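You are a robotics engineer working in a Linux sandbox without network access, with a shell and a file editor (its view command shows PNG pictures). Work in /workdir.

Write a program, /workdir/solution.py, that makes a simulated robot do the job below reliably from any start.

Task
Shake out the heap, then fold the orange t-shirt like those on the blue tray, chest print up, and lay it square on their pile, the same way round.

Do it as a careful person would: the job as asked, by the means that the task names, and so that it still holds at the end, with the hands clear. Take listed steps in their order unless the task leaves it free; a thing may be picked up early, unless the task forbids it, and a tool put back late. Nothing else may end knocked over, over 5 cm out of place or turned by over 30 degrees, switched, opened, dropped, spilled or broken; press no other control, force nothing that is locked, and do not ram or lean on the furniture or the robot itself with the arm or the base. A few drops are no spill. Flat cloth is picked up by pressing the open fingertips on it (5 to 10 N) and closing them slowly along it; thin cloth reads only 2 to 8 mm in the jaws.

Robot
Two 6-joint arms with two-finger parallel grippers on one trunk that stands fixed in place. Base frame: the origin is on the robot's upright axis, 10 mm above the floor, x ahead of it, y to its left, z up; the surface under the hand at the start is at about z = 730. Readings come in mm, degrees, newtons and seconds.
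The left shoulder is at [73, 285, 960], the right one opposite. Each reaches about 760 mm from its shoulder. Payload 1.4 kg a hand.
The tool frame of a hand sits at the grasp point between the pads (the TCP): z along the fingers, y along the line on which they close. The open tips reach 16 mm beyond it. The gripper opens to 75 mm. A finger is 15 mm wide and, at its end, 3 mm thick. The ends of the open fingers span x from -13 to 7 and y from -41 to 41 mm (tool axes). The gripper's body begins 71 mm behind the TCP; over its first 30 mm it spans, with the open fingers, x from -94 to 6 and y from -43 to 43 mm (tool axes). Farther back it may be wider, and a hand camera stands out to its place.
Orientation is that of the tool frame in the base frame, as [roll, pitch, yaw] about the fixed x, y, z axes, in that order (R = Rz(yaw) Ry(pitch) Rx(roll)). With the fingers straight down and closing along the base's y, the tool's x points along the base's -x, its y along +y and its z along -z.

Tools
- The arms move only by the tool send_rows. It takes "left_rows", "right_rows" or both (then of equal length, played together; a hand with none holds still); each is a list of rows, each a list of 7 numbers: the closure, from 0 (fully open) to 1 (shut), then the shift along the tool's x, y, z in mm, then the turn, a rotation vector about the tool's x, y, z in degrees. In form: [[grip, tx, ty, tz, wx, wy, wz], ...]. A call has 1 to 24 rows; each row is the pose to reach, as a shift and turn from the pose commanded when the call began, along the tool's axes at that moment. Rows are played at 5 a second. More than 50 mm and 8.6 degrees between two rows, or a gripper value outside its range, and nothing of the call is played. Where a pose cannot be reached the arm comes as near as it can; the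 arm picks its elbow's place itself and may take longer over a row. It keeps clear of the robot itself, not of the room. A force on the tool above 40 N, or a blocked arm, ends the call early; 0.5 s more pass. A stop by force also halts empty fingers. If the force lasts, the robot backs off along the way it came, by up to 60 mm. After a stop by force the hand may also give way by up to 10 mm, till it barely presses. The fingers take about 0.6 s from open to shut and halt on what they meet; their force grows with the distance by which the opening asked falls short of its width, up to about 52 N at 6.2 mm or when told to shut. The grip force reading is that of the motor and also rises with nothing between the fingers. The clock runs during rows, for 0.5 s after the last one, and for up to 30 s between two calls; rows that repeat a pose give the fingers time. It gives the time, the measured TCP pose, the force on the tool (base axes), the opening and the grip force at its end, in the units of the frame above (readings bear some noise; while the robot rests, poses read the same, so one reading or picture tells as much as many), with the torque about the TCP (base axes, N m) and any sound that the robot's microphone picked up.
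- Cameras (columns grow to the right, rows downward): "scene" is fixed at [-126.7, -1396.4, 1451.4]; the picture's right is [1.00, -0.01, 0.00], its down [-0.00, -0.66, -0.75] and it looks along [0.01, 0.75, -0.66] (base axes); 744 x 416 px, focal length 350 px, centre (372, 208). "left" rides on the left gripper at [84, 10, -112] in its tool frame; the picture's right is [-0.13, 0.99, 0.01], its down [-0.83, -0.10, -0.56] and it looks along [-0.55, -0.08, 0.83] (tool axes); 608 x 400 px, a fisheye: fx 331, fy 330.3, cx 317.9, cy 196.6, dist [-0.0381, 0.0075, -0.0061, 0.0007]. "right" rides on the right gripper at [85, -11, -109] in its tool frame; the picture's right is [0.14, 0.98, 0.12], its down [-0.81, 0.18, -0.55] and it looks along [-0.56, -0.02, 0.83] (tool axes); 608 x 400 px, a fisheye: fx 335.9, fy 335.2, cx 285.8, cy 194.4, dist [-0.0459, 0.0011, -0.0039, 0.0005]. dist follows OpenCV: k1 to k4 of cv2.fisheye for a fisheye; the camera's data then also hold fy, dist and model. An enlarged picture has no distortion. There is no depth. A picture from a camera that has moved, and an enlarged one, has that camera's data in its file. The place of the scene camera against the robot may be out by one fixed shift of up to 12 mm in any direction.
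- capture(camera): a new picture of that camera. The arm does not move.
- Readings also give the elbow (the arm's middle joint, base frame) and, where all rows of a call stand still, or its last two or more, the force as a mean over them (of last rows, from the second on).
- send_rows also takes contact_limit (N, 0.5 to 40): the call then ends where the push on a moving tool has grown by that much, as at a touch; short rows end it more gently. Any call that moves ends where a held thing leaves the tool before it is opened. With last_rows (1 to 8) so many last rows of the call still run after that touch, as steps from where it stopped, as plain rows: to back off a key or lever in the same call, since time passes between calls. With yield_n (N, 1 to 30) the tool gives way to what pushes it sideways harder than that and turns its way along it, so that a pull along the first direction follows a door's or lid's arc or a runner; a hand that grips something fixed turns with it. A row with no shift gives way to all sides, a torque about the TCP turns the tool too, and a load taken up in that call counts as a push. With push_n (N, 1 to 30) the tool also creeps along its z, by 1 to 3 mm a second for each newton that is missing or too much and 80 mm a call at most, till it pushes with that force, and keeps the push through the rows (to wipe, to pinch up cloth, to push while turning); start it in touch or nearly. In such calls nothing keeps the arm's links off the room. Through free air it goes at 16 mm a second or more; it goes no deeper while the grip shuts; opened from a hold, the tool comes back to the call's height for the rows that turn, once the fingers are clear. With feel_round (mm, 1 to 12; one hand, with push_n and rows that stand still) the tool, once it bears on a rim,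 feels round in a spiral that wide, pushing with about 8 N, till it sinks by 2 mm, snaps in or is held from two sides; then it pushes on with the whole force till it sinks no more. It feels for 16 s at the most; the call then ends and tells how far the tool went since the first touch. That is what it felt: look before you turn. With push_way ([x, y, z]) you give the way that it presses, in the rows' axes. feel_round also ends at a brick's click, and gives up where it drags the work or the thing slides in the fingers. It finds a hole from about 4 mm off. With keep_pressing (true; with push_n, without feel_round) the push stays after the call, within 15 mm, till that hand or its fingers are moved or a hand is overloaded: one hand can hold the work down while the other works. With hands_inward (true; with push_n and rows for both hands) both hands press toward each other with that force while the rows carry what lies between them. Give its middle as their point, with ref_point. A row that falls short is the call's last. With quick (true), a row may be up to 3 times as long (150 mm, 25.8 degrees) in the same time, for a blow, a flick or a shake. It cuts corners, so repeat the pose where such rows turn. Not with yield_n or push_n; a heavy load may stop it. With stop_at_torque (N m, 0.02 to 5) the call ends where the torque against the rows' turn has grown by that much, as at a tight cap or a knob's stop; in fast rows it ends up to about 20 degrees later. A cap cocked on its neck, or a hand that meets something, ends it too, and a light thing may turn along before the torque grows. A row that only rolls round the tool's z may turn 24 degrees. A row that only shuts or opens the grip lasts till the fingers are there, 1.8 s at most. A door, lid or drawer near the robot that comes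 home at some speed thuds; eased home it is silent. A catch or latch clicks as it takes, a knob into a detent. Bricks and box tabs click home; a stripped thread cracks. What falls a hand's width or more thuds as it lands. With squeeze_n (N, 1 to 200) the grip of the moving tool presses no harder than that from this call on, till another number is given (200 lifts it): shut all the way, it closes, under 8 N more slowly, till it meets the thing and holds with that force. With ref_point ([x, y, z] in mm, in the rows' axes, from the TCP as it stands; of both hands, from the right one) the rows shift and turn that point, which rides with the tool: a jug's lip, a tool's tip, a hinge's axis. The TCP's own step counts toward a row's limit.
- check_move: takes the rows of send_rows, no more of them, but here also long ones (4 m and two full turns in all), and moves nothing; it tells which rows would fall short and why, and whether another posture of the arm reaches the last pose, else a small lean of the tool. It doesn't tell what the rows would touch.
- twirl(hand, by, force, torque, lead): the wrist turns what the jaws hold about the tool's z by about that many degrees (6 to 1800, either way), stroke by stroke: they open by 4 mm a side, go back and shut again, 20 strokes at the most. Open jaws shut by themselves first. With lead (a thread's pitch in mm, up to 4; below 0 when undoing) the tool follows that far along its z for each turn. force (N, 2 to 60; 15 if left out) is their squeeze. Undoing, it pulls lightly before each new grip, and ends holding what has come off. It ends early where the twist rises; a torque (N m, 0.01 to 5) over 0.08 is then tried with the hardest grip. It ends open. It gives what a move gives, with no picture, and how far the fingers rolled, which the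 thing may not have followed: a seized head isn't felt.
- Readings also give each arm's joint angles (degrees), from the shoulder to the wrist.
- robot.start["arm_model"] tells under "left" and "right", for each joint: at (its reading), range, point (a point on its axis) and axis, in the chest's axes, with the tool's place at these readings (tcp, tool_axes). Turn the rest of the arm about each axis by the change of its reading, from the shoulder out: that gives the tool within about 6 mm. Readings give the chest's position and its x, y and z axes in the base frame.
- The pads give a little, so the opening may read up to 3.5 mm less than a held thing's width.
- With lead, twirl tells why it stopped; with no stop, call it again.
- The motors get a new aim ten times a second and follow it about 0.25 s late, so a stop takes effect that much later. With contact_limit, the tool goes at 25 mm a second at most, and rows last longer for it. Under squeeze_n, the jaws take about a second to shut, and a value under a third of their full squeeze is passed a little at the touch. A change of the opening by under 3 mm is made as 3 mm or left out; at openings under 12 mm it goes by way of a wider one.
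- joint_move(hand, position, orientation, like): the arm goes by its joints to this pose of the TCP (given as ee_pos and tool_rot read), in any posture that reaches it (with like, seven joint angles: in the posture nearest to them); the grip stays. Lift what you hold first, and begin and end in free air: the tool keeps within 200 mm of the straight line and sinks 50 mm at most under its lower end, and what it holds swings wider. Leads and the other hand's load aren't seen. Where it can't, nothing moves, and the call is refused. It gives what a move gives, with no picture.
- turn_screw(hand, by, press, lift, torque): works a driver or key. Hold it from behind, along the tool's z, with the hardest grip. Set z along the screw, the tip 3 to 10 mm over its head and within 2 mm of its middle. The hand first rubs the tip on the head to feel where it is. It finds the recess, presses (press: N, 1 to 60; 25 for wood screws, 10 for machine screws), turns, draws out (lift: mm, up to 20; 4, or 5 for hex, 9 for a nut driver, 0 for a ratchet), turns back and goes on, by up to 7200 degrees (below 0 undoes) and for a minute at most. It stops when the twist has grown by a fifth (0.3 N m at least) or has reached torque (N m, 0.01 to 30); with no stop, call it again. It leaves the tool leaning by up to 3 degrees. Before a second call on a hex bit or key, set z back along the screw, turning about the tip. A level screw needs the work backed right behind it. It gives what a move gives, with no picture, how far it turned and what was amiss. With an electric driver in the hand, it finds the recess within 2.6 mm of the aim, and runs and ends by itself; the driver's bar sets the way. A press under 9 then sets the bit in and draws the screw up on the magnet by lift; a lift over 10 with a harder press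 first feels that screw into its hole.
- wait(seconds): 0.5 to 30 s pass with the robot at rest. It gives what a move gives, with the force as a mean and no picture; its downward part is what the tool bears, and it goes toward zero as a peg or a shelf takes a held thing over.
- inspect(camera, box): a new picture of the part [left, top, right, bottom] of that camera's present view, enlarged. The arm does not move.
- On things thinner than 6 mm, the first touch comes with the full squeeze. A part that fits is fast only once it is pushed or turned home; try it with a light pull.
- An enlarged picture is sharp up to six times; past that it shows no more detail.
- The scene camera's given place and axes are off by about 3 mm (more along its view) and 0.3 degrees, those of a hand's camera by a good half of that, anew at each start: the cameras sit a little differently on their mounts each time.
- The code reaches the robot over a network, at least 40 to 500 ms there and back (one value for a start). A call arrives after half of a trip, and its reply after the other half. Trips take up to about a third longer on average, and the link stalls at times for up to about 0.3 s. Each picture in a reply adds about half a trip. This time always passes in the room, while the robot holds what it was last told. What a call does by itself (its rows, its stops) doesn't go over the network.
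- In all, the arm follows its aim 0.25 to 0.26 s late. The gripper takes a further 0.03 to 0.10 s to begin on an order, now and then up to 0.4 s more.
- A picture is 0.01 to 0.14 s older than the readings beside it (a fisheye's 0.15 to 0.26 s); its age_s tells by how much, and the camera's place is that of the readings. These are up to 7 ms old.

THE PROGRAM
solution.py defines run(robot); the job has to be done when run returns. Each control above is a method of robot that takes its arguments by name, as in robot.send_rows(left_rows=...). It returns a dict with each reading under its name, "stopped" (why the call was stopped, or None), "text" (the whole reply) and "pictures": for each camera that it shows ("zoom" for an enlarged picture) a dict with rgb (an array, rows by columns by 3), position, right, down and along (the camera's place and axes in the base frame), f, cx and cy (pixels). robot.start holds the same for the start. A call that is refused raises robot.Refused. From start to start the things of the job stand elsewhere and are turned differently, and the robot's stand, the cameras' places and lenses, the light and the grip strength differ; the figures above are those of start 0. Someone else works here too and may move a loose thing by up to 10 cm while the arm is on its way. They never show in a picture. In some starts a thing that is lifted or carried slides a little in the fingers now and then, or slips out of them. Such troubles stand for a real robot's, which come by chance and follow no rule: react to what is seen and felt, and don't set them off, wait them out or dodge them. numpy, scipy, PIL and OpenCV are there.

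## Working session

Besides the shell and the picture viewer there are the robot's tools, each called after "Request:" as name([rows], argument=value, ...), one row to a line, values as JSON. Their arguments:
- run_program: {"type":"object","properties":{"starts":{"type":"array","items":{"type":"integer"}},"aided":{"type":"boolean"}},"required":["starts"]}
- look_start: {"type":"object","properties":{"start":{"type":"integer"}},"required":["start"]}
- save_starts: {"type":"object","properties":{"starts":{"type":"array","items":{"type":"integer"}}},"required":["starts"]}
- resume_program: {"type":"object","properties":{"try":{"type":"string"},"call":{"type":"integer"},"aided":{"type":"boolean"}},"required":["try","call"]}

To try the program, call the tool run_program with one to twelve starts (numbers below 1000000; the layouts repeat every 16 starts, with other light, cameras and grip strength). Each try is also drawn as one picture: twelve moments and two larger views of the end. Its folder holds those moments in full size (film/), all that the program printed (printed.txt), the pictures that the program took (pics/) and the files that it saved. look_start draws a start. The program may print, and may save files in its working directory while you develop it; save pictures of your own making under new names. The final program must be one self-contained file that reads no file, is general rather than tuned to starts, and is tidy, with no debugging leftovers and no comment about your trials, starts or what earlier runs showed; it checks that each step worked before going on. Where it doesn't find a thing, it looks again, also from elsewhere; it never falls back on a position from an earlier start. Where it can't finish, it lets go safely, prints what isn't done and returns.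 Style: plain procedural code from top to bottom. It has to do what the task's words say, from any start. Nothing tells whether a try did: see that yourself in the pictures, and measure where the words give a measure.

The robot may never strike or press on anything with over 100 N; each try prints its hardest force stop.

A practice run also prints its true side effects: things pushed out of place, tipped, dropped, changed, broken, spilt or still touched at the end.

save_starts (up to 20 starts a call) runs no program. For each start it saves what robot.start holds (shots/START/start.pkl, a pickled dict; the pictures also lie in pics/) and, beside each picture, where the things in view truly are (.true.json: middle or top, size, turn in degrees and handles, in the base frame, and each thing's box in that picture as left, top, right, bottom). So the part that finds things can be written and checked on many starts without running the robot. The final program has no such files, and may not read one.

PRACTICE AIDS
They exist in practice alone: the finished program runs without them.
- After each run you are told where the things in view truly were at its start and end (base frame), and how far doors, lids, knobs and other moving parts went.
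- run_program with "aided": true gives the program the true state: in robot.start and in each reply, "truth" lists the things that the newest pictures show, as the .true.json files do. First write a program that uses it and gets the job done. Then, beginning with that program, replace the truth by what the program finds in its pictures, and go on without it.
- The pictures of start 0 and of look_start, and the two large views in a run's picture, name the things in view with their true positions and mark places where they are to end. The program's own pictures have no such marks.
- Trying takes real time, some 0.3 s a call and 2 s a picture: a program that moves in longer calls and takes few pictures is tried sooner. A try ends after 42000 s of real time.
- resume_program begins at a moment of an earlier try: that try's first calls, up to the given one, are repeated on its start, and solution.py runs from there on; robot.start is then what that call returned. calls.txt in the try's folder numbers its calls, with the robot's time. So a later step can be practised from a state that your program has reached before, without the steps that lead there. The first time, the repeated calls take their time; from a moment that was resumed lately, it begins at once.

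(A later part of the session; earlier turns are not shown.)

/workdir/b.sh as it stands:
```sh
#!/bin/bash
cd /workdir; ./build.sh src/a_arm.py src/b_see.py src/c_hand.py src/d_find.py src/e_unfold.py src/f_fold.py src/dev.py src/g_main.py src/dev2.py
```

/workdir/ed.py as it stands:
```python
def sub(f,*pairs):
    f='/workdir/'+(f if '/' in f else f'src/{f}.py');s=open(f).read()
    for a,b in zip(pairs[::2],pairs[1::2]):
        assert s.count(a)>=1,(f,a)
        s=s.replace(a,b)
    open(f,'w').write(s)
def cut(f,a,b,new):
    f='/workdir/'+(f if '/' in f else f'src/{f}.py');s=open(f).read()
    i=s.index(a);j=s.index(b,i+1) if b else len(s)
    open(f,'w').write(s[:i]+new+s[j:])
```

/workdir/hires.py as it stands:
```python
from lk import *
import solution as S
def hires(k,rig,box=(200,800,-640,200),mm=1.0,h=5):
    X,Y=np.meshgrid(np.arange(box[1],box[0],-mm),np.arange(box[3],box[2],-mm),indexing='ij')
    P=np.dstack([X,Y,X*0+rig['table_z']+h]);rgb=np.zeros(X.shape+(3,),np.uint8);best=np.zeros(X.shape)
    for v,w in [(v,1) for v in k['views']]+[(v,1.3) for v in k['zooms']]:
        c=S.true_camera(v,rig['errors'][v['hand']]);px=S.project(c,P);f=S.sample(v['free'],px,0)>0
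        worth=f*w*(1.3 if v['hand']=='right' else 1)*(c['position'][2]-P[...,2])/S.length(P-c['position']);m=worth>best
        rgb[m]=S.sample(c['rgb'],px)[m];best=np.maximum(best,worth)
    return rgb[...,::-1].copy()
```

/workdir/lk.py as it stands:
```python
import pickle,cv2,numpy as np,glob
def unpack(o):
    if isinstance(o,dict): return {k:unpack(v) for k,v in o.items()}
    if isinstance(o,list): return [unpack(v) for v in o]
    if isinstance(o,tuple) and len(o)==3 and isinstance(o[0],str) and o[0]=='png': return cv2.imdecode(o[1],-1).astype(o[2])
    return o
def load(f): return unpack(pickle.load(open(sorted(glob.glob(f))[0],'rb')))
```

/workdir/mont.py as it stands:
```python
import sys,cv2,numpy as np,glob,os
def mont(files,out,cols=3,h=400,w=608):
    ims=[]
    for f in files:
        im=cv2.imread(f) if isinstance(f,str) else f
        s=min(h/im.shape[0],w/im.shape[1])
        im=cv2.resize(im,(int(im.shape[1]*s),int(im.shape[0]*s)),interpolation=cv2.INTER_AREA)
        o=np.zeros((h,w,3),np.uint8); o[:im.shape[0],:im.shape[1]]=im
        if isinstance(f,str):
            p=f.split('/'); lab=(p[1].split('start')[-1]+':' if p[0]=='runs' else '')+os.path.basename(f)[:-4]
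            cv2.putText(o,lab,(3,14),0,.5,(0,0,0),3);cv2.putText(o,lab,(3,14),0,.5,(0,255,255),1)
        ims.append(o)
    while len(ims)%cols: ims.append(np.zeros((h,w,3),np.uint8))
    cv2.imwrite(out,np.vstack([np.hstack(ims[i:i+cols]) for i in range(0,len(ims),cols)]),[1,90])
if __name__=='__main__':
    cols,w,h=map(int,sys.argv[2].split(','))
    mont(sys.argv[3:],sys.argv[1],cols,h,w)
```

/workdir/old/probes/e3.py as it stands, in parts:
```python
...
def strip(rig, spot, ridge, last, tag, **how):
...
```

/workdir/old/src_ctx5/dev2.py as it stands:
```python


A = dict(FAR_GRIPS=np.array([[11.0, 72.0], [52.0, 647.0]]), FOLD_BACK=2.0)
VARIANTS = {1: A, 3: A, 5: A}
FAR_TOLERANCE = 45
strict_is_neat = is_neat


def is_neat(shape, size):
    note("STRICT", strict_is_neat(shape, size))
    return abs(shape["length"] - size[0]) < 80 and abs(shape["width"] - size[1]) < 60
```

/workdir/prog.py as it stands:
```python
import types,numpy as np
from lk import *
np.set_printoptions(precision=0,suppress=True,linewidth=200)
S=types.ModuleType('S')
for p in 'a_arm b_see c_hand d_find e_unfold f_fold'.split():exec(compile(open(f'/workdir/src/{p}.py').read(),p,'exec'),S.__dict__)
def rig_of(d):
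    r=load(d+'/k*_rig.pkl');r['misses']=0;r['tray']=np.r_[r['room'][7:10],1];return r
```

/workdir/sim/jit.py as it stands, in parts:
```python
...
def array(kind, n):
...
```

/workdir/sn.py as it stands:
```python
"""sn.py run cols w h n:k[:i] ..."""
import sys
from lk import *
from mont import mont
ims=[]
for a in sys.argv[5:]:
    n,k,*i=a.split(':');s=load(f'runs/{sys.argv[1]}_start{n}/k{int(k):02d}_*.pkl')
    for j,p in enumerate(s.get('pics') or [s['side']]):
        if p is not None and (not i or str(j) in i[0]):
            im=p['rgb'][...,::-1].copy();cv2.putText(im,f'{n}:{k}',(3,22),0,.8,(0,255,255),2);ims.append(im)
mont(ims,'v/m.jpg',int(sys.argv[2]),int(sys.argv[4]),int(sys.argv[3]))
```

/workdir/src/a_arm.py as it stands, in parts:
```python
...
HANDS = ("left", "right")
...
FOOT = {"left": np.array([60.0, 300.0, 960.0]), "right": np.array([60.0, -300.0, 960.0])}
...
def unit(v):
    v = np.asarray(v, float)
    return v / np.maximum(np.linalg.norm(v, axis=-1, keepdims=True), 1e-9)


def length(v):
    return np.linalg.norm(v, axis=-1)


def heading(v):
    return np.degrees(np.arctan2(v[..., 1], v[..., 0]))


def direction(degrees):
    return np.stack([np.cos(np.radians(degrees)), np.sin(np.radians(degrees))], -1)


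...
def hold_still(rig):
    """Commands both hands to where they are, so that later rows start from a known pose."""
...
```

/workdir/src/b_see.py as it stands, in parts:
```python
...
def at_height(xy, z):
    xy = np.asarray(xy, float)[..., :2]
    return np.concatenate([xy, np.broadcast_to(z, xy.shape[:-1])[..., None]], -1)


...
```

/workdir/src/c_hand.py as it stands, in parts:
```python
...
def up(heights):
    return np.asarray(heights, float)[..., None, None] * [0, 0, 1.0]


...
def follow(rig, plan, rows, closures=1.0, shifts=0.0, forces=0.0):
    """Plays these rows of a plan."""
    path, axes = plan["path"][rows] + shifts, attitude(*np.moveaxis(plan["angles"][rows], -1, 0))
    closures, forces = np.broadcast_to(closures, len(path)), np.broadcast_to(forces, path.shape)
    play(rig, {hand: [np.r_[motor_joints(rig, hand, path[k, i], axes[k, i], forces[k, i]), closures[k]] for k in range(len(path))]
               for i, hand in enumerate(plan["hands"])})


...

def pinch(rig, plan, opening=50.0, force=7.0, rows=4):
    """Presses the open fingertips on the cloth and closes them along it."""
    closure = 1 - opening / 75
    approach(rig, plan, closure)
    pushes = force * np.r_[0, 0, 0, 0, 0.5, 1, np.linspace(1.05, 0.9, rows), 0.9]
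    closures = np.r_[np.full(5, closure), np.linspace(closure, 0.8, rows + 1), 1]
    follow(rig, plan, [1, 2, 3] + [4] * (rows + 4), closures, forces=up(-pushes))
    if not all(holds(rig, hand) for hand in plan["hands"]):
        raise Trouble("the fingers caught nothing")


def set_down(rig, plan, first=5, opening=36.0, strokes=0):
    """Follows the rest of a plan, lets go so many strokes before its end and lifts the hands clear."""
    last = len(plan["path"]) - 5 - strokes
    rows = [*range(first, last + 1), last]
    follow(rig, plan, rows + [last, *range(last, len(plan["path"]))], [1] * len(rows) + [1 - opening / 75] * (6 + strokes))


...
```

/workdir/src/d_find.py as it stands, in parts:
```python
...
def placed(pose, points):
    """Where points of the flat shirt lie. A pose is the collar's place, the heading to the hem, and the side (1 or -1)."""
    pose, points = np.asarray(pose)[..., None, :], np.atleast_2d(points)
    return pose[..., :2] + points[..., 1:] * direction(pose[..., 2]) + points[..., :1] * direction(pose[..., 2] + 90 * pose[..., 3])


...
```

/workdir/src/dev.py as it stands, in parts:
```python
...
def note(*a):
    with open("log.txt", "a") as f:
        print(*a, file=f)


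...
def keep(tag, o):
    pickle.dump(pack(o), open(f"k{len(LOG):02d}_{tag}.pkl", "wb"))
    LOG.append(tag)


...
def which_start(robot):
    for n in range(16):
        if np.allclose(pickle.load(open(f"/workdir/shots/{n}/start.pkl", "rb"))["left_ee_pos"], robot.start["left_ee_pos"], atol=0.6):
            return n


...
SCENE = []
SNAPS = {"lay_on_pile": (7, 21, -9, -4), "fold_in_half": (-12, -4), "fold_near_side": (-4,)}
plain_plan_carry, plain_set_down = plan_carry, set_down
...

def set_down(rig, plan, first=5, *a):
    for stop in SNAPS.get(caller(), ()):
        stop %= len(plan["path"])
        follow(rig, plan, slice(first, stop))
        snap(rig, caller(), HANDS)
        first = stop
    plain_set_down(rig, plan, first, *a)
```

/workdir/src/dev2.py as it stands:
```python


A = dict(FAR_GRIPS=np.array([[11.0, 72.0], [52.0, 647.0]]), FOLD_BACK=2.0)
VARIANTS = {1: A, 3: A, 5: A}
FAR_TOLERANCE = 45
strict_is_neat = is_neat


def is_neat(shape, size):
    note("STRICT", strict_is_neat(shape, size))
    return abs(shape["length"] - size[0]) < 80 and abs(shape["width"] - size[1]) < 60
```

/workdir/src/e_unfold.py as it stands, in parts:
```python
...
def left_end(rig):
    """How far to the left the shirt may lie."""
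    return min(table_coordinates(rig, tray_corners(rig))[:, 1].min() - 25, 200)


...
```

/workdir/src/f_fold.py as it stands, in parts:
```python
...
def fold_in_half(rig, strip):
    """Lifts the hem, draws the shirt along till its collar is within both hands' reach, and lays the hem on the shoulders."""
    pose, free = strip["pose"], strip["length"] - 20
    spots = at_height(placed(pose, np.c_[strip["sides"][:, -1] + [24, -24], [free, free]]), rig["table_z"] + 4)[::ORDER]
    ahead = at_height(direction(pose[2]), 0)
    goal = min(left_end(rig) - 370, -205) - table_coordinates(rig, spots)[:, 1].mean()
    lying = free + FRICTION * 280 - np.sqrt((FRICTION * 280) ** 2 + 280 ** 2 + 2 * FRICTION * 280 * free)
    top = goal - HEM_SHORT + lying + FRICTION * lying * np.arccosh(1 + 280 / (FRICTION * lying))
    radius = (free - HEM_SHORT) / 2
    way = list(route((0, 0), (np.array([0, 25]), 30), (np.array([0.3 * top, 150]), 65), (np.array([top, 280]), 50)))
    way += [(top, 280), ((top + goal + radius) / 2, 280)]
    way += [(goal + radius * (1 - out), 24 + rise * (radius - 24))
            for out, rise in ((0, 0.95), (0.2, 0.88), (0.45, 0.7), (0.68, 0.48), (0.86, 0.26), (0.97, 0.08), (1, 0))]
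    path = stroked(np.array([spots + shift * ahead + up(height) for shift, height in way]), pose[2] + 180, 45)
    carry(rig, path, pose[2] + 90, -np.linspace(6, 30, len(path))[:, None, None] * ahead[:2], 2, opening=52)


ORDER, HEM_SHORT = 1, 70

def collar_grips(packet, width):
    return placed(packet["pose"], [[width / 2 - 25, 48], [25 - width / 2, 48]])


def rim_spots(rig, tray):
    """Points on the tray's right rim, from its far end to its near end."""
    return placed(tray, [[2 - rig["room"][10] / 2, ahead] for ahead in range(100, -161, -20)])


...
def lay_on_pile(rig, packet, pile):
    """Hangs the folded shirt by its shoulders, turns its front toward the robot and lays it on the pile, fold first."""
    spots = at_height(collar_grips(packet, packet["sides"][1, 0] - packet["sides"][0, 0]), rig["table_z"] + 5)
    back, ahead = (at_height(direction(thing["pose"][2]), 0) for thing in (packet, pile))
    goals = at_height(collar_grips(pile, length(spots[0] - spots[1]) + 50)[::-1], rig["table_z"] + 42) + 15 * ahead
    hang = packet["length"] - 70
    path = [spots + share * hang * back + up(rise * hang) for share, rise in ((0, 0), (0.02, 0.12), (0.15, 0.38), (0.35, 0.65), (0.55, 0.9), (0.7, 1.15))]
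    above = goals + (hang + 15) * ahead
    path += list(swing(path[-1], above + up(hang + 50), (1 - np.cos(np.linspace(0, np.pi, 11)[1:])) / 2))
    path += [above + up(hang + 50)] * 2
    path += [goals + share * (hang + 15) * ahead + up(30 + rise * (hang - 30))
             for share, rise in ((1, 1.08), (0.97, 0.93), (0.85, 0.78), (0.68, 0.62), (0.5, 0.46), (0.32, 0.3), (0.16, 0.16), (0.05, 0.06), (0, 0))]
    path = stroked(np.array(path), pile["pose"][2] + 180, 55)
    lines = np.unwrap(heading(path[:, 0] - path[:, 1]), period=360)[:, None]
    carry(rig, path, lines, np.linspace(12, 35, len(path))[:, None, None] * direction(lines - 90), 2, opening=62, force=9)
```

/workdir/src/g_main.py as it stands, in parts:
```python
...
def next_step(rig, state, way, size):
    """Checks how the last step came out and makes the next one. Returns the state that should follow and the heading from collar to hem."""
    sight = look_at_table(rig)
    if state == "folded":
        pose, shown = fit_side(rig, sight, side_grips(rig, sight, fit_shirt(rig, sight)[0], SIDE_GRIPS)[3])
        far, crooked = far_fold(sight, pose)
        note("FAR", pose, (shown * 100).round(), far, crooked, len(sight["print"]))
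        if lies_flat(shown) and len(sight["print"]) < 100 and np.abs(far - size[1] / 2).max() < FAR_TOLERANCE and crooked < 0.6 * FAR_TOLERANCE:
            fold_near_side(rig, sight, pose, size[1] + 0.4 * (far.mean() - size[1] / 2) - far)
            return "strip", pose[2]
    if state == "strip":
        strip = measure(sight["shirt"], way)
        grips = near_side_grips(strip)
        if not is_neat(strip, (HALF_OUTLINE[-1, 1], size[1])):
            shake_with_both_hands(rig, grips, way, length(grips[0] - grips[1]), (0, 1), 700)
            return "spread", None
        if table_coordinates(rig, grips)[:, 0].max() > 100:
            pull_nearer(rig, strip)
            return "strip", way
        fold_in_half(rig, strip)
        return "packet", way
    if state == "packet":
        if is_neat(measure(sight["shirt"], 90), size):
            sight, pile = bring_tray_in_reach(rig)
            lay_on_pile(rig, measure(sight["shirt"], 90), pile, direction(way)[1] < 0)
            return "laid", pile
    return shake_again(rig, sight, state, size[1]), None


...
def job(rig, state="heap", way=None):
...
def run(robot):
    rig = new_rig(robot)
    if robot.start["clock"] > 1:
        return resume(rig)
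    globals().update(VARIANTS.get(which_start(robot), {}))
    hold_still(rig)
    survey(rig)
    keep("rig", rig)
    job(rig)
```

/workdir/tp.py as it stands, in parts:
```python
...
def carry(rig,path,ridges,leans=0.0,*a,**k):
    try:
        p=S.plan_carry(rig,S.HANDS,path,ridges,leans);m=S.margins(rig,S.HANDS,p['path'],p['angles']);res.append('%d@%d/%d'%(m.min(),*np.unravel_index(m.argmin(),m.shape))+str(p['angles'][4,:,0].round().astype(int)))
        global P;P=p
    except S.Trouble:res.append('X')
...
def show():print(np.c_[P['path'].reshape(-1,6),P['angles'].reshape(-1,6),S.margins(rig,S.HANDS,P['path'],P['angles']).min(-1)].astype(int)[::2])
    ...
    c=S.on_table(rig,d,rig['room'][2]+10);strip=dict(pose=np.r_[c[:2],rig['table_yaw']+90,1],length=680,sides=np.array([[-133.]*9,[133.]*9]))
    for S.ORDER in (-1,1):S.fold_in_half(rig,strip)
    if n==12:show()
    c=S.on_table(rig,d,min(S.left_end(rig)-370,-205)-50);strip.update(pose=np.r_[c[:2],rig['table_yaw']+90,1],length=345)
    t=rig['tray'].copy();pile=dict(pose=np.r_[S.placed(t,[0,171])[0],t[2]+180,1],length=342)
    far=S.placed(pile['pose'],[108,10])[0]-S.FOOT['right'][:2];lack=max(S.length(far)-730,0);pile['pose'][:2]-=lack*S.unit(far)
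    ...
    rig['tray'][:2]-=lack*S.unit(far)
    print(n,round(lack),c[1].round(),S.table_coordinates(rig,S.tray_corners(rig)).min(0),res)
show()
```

```bash
cd /workdir; cat > e1.py <<'E'
from ed import *
sub('c_hand','''def pinch(rig, plan, opening=50.0, force=7.0, rows=4):
    """Presses the open fingertips on the cloth and closes them along it."""''','''def pinch(rig, plan, opening=50.0, force=7.0, rows=4, edges=(0.0, 0.0)):
    """Presses the open fingertips on the cloth and closes them along it.
    Given the directions to the cloth's edges, one finger pins the cloth and the other sweeps all its layers up against it."""''',
'''    follow(rig, plan, [1, 2, 3] + [4] * (rows + 4), closures, forces=up(-pushes))''',
'''    shifts = 37.5 * np.maximum(0.87 - closures, 0)[:, None, None] * at_height(edges, 0)
    follow(rig, plan, [1, 2, 3] + [4] * (rows + 4), closures, shifts, up(-pushes))''')
sub('f_fold','''    pose, free = strip["pose"], strip["length"] - 20
''','''    pose, free = strip["pose"], strip["length"] - 38
''','[::ORDER]','','ORDER, HEM_SHORT = 1, 70','HEM_SHORT = 58','min(left_end(rig) - 370, -205)','min(left_end(rig) - 320, -195)',
'''    carry(rig, path, pose[2] + 90, -np.linspace(6, 30, len(path))[:, None, None] * ahead[:2], 2, opening=52)''',
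'''    carry(rig, path, pose[2] + 90, -np.linspace(7, 30, len(path))[:, None, None] * ahead[:2], 2, opening=54, edges=ahead)''',
'[[width / 2 - 25, 48], [25 - width / 2, 48]]','[[width / 2 - INSET, DOWN], [INSET - width / 2, DOWN]]',
'length(spots[0] - spots[1]) + 50)[::-1], rig["table_z"] + 42) + 15 * ahead','length(spots[0] - spots[1]) + 2 * INSET)[::-1], rig["table_z"] + 42)',
'''    carry(rig, path, lines, np.linspace(12, 35, len(path))[:, None, None] * direction(lines - 90), 2, opening=62, force=9)
''','''    edges = direction(packet["pose"][2] + 180 + np.array([-SPLAY, SPLAY]))
    leans = np.linspace(0, 35, len(path))[:, None, None] * direction(lines - 90) - 12 * edges * (np.arange(len(path)) == 0)[:, None, None]
    carry(rig, path, lines + [-SPLAY, SPLAY], leans, 2, opening=64, force=9, edges=edges)


INSET, DOWN, SPLAY = 35, 70, 45
''')
sub('g_main',', pile, direction(way)[1] < 0)',', pile)','''    globals().update(VARIANTS.get(which_start(robot), {}))
''','')
open('src/dev2.py','w').write('''

FAR_TOLERANCE = 45
strict_is_neat = is_neat


def is_neat(shape, size):
    note("STRICT", strict_is_neat(shape, size))
    return abs(shape["length"] - size[0]) < 80 and abs(shape["width"] - size[1]) < 60


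def resume(rig):
    old = pickle.load(open(f"/workdir/runs/{RESUME['run']}/k00_rig.pkl", "rb"))
    rig.update({k: old[k] for k in ("errors", "room", "table", "tray", "table_z", "table_yaw")})
    SCENE[0] = pickle.load(open(f"/workdir/shots/{int(RESUME['run'].split('start')[1]) % 16}/start.pkl", "rb"))["pictures"]["scene"]
    for hand in HANDS:
        if rig["aim"][hand][6] > 0.75:
            rig["aim"][hand][6] = 1
    if RESUME.get("slid"):
        rig["tray_home"] = rig["tray"]
    keep("rig", rig)
    hold_still(rig)
    job(rig, RESUME["state"], RESUME.get("way"))


''')
open('src/dev3.py','w').write('''RESUME = dict(run="012_start4", state="spread")
STEPS = 5
''')
E
PYTHONPATH=/workdir python3 e1.py; sed -i 's#src/dev2.py#src/dev2.py src/dev3.py#' b.sh; python3 - <<'E'
import re
s=open('/workdir/tp.py').read()
s=s.replace("for S.ORDER in (-1,1):S.fold_in_half(rig,strip)\n    if n==12:show()","S.fold_in_half(rig,strip)").replace("min(S.left_end(rig)-370,-205)-50","min(S.left_end(rig)-320,-195)-58")
i=s.index("    t=rig['tray'].copy()");j=s.index("    print(n,")
s=s[:i]+'''    for it in range(3):
        t=rig['tray'].copy();pile=dict(pose=np.r_[S.placed(t,[0,171])[0],t[2]+180,1],length=342)
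        far=S.placed(pile['pose'],[108,10])[0]-S.FOOT['right'][:2];lack=max(S.length(far)-730,0)
        if lack<5:break
        sp=S.rim_spots(rig,t);sp=sp[np.argmax(S.length(sp-S.FOOT['left'][:2])<570)];w=(lack+12)*S.unit(S.FOOT['right'][:2]-sp);lv=sp-t[:2]
        a=np.degrees((lv[0]*w[1]-lv[1]*w[0])/(160**2+lv@lv));rig['tray']=np.r_[sp+w-S.length(lv)*S.direction(S.heading(lv)+a),t[2]+a,1]
    S.lay_on_pile(rig,strip,pile);lack=it
'''+s[j:]
open('/workdir/tp.py','w').write(s)
E
export OMP_NUM_THREADS=1; python3 tp.py
```

```text
1 1 -260.0 [ 0. 87.] ['7@3/45[  0 177]', '1@9/40[-46  44]']
2 1 -243.0 [ 3. 97.] ['6@3/45[  4 178]', '4@8/95[-42  48]']
3 1 -211.0 [-11.  64.] ['5@3/45[  5 176]', '4@0/95[-40  50]']
4 1 -243.0 [15. 68.] ['7@3/45[  1 178]', '5@35/11[-45  46]']
5 1 -298.0 [ 16. 146.] ['7@0/90[ -6 173]', '5@34/0[-54  38]']
6 1 -220.0 [13. 74.] ['7@13/40[5 4]', '4@0/95[-41  49]']
7 1 -299.0 [ 37. 106.] ['6@3/85[-9 -8]', '5@24/11[-55  38]']
8 1 -218.0 [-10.  90.] ['5@3/45[  5 178]', '5@26/11[-41  49]']
9 1 -242.0 [ 9. 83.] ['6@3/45[  2 176]', '4@27/11[-45  46]']
10 1 -264.0 [ 12. 125.] ['5@3/45[ -1 171]', '-3@3/95[-49  42]']
11 1 -259.0 [14. 77.] ['7@3/45[ -1 178]', '4@32/11[-47  43]']
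12 1 -251.0 [36. 87.] ['8@13/90[  0 179]', '3@36/11[-46  44]']
[[ 301 -169  919  502 -180  919  -46   21    0   43   23    7    5]
 [ 307 -181  804  503 -180  804  -45   19    7   44   19   10   10]
 [ 307 -181  749  503 -180  749  -45   17   11   44   17   12   10]
 [ 307 -140  853  503 -139  853  -50   16   10   37   24   14   10]
 [ 306  -30  996  502  -29  996  -56   16   13   29   32   19    8]
 [ 305   25 1066  500   16 1066  -67   15   19   18   35   26    8]
 [ 302  131 1075  481   52 1075  -82    3   24    3   29   34    8]
 [ 321  289 1088  425  123 1088  -99  -15   20  -13   19   39    7]
 [ 359  419 1101  352  223 1101 -108  -36    0  -31    9   46    8]
 [ 382  482 1110  306  302 1110 -171  -53   32  -40    0   55    5]
 [ 385  489 1111  300  313 1111 -176  -53   28  -42   -3   56    8]
 [ 385  489 1080  300  313 1080 -179  -50   26  -43   -1   54    7]
 [ 424  470 1007  339  294 1007 -187  -50   24  -52    6   52    9]
 [ 516  426  929  430  250  929 -133  -51  -30  -59    8   51    5]
 [ 604  383  855  519  207  855 -130  -47  -25  -63   10   50    8]
 [ 646  363  816  561  186  816 -123  -47  -14  -65   12   50    8]
 [ 696  339  820  610  162  820 -114  -46    4  -66   13   50    4]
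 [ 696  339  875  610  162  875 -110  -47    8  -67   14   51    4]
 [ 668  337  990  587  143  990 -114  -53    3  -66   14   53    3]]
```

```bash
cd /workdir; cat > e1.py <<'E'
from ed import *
sub('dev','def set_down(rig, plan, first=5, *a):','def set_down(rig, plan, first=5, *a, **k):','plain_set_down(rig, plan, first, *a)','plain_set_down(rig, plan, first, *a, **k)',
'{"lay_on_pile": (7, 21, -9, -4), "fold_in_half": (-12, -4), "fold_near_side": (-4,)}','{"lay_on_pile": (7, 11, 21, -11, -6), "fold_in_half": (-14, -6), "fold_near_side": (-6,)}')
E
PYTHONPATH=/workdir python3 e1.py; ./b.sh; cat sim/dry.py; ls ctl
```

```text
"""the built solution.py on the local bot, from a flat shirt; catches slips of the dev wrappers"""
from bot import *
os.makedirs('/tmp/dry'+sys.argv[2]+'',exist_ok=True);os.chdir('/tmp/dry'+sys.argv[2]+'');os.system('rm -f /tmp/dry'+sys.argv[2]+'/*')
S=types.ModuleType('S');exec(compile(open('/workdir/solution.py').read(),'solution.py','exec'),S.__dict__)
b=Bot(int(sys.argv[1]));r0=b.rig(S);c=S.on_table(r0,330,(r0['room'][2]+S.left_end(r0))/2);b.flat(c[0],c[1],r0['table_yaw']-90,1)
S.survey=lambda rig:rig.update({k:r0[k] for k in ('errors','room','table','tray','table_z','table_yaw','aim')})
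S.STEPS=5;S.FAR_TOLERANCE=99;S.is_neat=lambda *a:True;S.bring_tray_in_reach=lambda rig:(s:=S.look_at_table(rig),S.find_pile(rig,s['views']))
S.job.__defaults__=(sys.argv[2],None);S.run(b)
```

Request:
resume_program(try="012_start4", call=258, aided=true)

```text
start 4: the program ran to its end; ended at 511 s after 225 calls; force stops 0; side effects: none; picture: runs/015_start4/film.png
truly, at the start (base frame, mm): orange t-shirt middle [501.0, -322.0, 776.0], its own corners (two of the hem, then the upper outer ends) [[457.0, -378.0, 735.0], [474.0, -330.0, 735.0], [590.0, -371.0, 740.0], [442.0, -411.0, 735.0]], the middle of its top edge [418.0, -236.0, 737.0], 13% lying open
truly, at the end (base frame, mm): orange t-shirt middle [385.0, -112.0, 745.0], its own corners (two of the hem, then the upper outer ends) [[381.0, -269.0, 738.0], [466.0, -242.0, 747.0], [317.0, -173.0, 739.0], [451.0, -162.0, 754.0]], the middle of its top edge [402.0, -286.0, 735.0], 26% lying open; folded orange t-shirt middle [520.0, 355.0, 766.0]; folded orange t-shirt middle [514.0, 349.0, 747.0]
While letting go: a move ended early (it fell short)
```

```bash
cd /workdir; cut -c1-260 runs/015_start4/log.txt | grep -v "g0.0/.*g0.0/"; export OMP_NUM_THREADS=1; BOX='(150,820,-650,600)' python3 vw.py 015 4 2 1.6 3 5 6 9 10 11 12 13 14
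```

```text
LOOK 1
TRAY [518.9 349.5   7.6   1. ] calls 23
PILE [678.1 377.6 188.7   1. ] (np.float64(342.1296967980455), np.float64(264.0826869217376))
STATE spread None None
LOOK 2
TRAY [518.9 349.5   7.6   1. ] calls 44
FIT 1.0 2 [200.9  80.2 204.2 657.2] [ 562.3 -563.8   92.6    1. ] [96. 93. 99. 81. 58. 98. 99. 93. 90.] 598 True
PLAN lift_and_stretch 17 9.0 11 49 [ 384.4   80.7  733.6  423.7 -509.9  733.6] [83.7 -5.  -0.  84.9 -4.  -0. ] [ 339.7  138.3 1358.6  356.8 -524.7 1313.6] [ 80.5  -7.4 -66.5  76.8  -2.8 -60.2]
[338.2 +6.6 w4/53] send_rows n15 Q  l: [392.2  75.3 924.2] F[-1.5  0.6 -0.5] g49.6/0.2 r: [ 429.  -512.7  921.2] F[-5.5  1.9 -1.2] g49.6/0.1
[346.0 +7.8 w105/158] send_rows n11 Q  l: [385.8  78.8 754.1] F[-0.7 -1.1  8. ] g4.0/15.6 r: [ 425.6 -510.6  752.3] F[-0.1  0.1  7.2] g3.1/55.3
[348.3 +2.3 w29/187] send_rows n8 Q  l: [ 324.7  130.5 1365.6] F[-0.7 -4.  -0.3] g4.0/15.2 r: [ 346.  -508.5 1323.5] F[1.9 2.5 4.4] g3.1/55.5
[349.1 +0.8 w7/194] send_rows n1   l: [ 321.2  154.8 1365.4] F[  1.6 -11.3   3.7] g4.0/15.4 r: [ 347.4 -517.4 1331.5] F[-0.5 11.7 -4.3] g3.1/54.6
PLAN shake_with_both_hands 27 8.0 8 29 [ 340.   126.9 1358.6  356.5 -513.3 1313.6] [ 82.6  -7.5 -66.7  74.9  -0.  -62.4] [ 717.8  136.7  759.6  734.3 -503.6  759.6] [ 91.2  -5.8 -30.9  89.9  -6.1 -39. ]
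[354.9 +5.8 w64/259] send_rows n24 Q  l: [709.7 141.  830.6] F[ 8.3 -2.4 -0.5] g35.6/0.1 r: [ 723.  -503.1  830.4] F[ 8.3 -1.9 -1.8] g36.0/0.0
[355.9 +1.0 w1/260] send_rows n2 Q  l: [681.1 149.8 955.7] F[ 2.9 -0.3  1.6] g35.6/0.1 r: [ 696.5 -492.   954.4] F[-9.3  2.1 -2.2] g36.0/0.0
STATE folded None None
LOOK 3
TRAY [518.9 349.5   7.6   1. ] calls 71
FAR [ 621.7 -550.4   92.8    1. ] [ 99. 100. 100.  94.  96.  99.  99. 100.  98.] [130.  144.9] 3.6192950641676305 0
PLAN fold_near_side 20 11.0 4 45 [ 367.    98.3  733.6  282.  -401.4  733.6] [-87.2   0.    0.   92.6  -1.3  -0. ] [ 593.9  114.2  750.6  694.2 -381.5  756.6] [-87.2   0.   20.8  92.9  -0.4 -24.3]
[375.5 +6.8 w4/287] send_rows n16 Q  l: [379.6  83.6 919.8] F[ 1.4 -1.4  1.2] g43.7/0.1 r: [ 311.1 -413.7  922. ] F[3.  0.3 1.7] g44.0/0.0
[383.1 +7.6 w92/379] send_rows n11 Q  l: [373.5  87.7 752.5] F[-1.  -0.5  5.9] g4.7/7.9 r: [ 283.2 -402.   751.8] F[-0.5  0.6  9.2] g4.0/10.9
[385.6 +2.5 w39/418] send_rows n9 Q  l: [549.4 103.5 766.9] F[-4.8  2.3  0.7] g3.1/55.5 r: [ 648.1 -386.4  773.7] F[-6.6  0.8  0.5] g4.0/10.2
SNAP 4 fold_near_side [ 551.8  110.3  747.8  651.2 -386.   752.6]
[388.6 +3.0 w44/472] send_rows n9 Q  l: [574.6 115.5 939.9] F[ 5.9 -3.8  1.1] g36.0/0.1 r: [ 660.4 -381.6  949.2] F[ 0.3 -0.3 -0.7] g36.0/0.2
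STATE strip 92.76787465306964 None
LOOK 5
TRAY [518.9 350.5   7.6   1. ] calls 99
NEAT [ 611.  -540.8   91.2    1. ] 667 260 1.016 [-132. -129. -128. -127. -130. -131. -131. -130. -129. -130. -131. -129. -130. -129. -130.  124.  127.  128.  127.  130.  132.  131.  134.  133.  132.  132.  131.  128.  125.  122.]
STRICT True
PLAN pull_nearer 14 10.0 0 9 [ 491.6   84.1  734.6  502.  -458.   734.6] [-88.8   0.6   0.  -88.8   0.3   0. ] [ 286.    61.7  747.6  300.1 -484.3  747.6] [-88.8   0.2   0.  -88.8   0.1   0. ]
[405.3 +6.2 w4/498] send_rows n15 Q  l: [488.3  81.9 924.4] F[-1.3  1.3 -0.2] g46.5/0.1 r: [ 499.1 -465.9  917.8] F[ 0.  -0.2 -0.2] g46.5/0.2
[408.3 +3.0 w38/537] send_rows n11 Q  l: [499.3  74.2 754.2] F[-1.2  0.1  6.1] g5.6/55.3 r: [ 507.8 -468.5  753.2] F[-0.2  0.1  5.3] g4.0/55.1
[411.5 +3.2 w39/576] send_rows n12 Q  l: [297.6  37.1 928.1] F[-0.8  2.9 -1.5] g36.3/0.2 r: [ 315.9 -506.5  929.7] F[-1.2  2.6 -1.5] g36.0/0.1
STATE strip 92.76787465306964 None
LOOK 6
TRAY [518.9 350.5   7.6   1. ] calls 123
NEAT [ 393.3 -561.6   89.7    1. ] 661 258 1.019 [-128. -126. -126. -128. -128. -128. -127. -127. -127. -127. -129. -128. -130. -132. -132.  120.  128.  126.  128.  130.  128.  131.  129.  129.  131.  131.  132.  130.  126.  126.]
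STRICT True
PLAN fold_in_half 28 7.0 3 45 [504.   61.4 734.6 294.   62.3 734.6] [ -0.3   0.4  -7.  177.5  -5.6   7. ] [ 502.7 -230.2  762.6  292.7 -229.2  762.6] [  7.3  14.3 -51.5 164.8  -8.6  39.3]
[431.5 +7.4 w5/603] send_rows n22 Q  l: [501.2  69.2 925.5] F[-1.3  0.7  0.2] g54.2/0.0 r: [287.8  70.2 927. ] F[-0.7 -4.2 -0.6] g54.2/0.0
[434.3 +2.8 w35/637] send_rows n11 Q  l: [511.2  67.3 753.8] F[-3.5  2.9  6.3] g7.1/9.5 r: [287.8  86.1 757.9] F[-0.9  2.4  7.6] g8.4/11.1
[436.7 +2.4 w41/678] send_rows n9 Q  l: [ 503.4  236.2 1022.4] F[ 1.2 -0.4 -0.9] g4.3/55.1 r: [ 291.8  218.5 1038.5] F[-2.8 -5.5 -4.7] g4.0/53.4
SNAP 7 fold_in_half [ 504.6  225.  1006.9  296.8  221.  1013.2]
[439.7 +3.0 w40/726] send_rows n8 Q  l: [ 502.6 -177.6  780.5] F[ 5.9 -4.4 -2.2] g4.3/55.1 r: [ 288.8 -165.1  769.7] F[-0.6 -0.8  1.8] g4.0/53.3
SNAP 8 fold_in_half [ 503.2 -183.9  759.7  294.5 -179.4  758.8]
[442.8 +3.1 w49/786] send_rows n9 Q  l: [ 480.7 -198.9  959.3] F[-5.9  5.1 -1.2] g36.3/0.0 r: [ 312.  -207.9  938.2] F[-1.  -1.7 -0.9] g36.0/0.1
STATE packet 92.76787465306964 None
LOOK 9
TRAY [518.9 350.5   7.6   1. ] calls 155
NEAT [ 420.8 -295.4  100.8    1. ] 338 268 1.013 [-130. -131. -135. -137. -139. -138.  133.  132.  130.  134.  139.  139.]
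STRICT True
LOOK 10
TRAY [518.9 349.5   7.6   1. ] calls 176
PLAN slide_tray 17 8.0 4 0 [618.8 205.3 735.6] [ 7.6 17.8 -0. ] [524.5 120.1 735.6] [-14.9   7.1  -1.2]
[475.5 +5.2 w3/837] send_rows n9 Q  l: [534.8 223.5 867.9] F[-5.4  0.9 -1.5] g26.0/0.1 r: [ 314.1 -330.3 1202.7] F[ 0.1  0.4 -0.4] g0.0/41.6
[477.7 +2.2 w8/844] send_rows n8 Q  l: [624.9 204.3 768.6] F[-3.7 -0.1  5.2] g0.0/43.2
TROUBLE the fingers caught nothing
[479.6 +1.9 w6/850] send_rows n2   l: [627.4 202.6 772.2] F[0.1 0.1 0.4] g34.1/0.0 r: [ 314.2 -330.1 1202.7] F[ 0.6 -0.1 -0.5] g34.1/0.1
    TEXT left hand out of reach, approached as far as the arm can: row 1 (row 1: the arm can't take that pose from this posture; short by 0.0 mm and 4.0 degrees)
[482.2 +2.6 w5/862] send_rows n2   l: [627.5 202.6 772.1] F[0.9 0.  0. ] g34.1/0.0 r: [ 314.2 -330.1 1202.7] F[0.1 0.2 0.5] g34.1/0.1
[483.4 +1.2 w6/868] send_rows n3 Q  l: [659.1 199.8 974.9] F[-6.2  1.3 -2.6] g34.1/0.1 r: [ 314.2 -330.2 1202.7] F[-0.3  0.   0.2] g34.1/0.1
LOOK 11
TRAY [518.9 349.5   7.6   1. ] calls 204
LOOK 12
TRAY [518.9 349.5   7.6   1. ] calls 225
```

View /workdir/v/m.jpg

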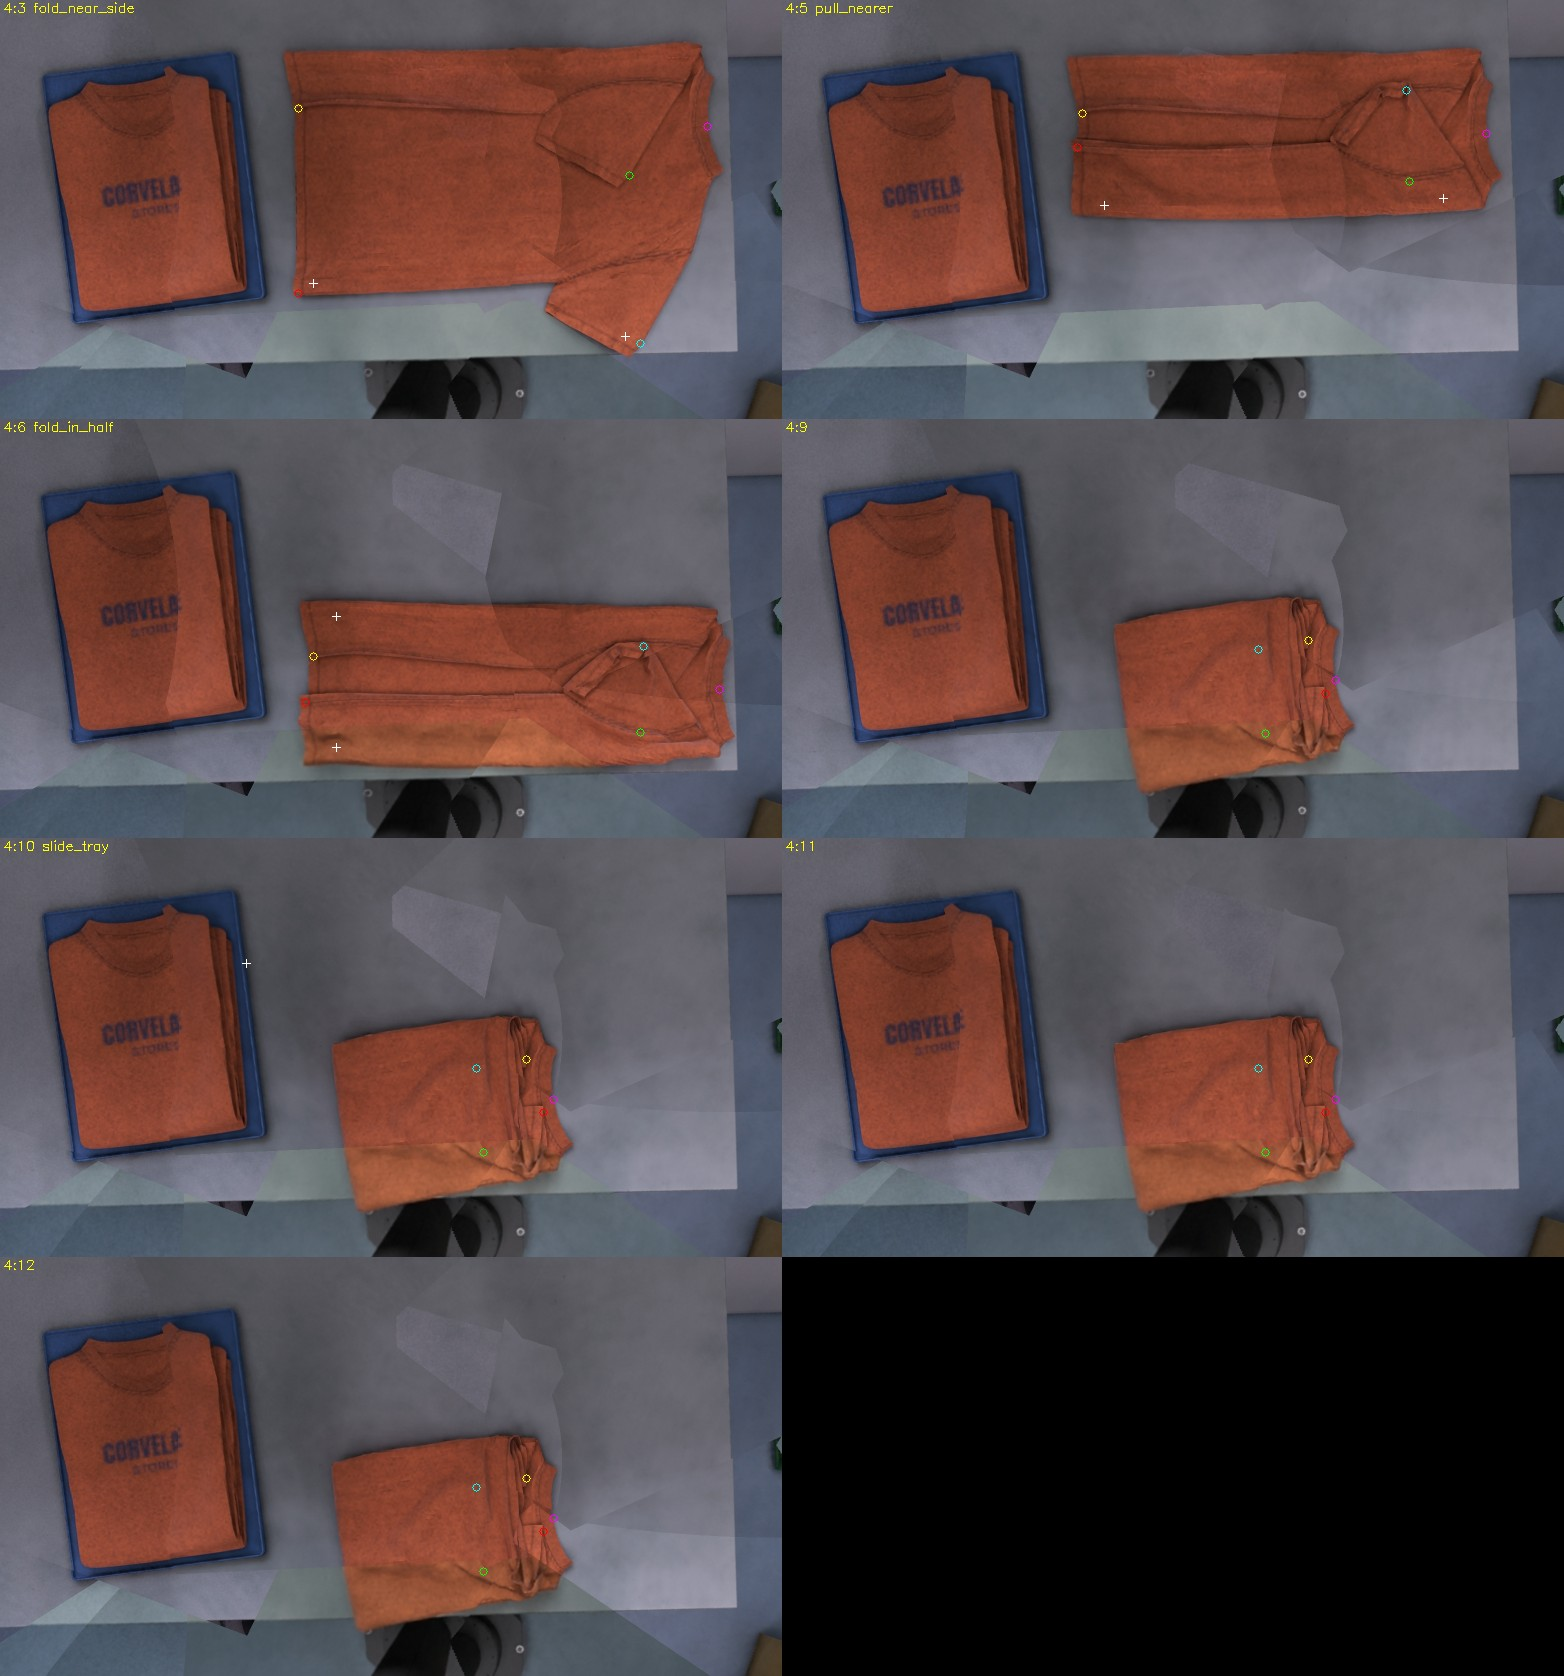

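```bash
cd /workdir; python3 sn.py 015 3 560 380 4:7 4:8; cp v/m.jpg v/m1.jpg; BOX='(170,600,-340,100)' H=12 python3 vw.py 015 4 1 0.55 9
```

```text
(no output)
```

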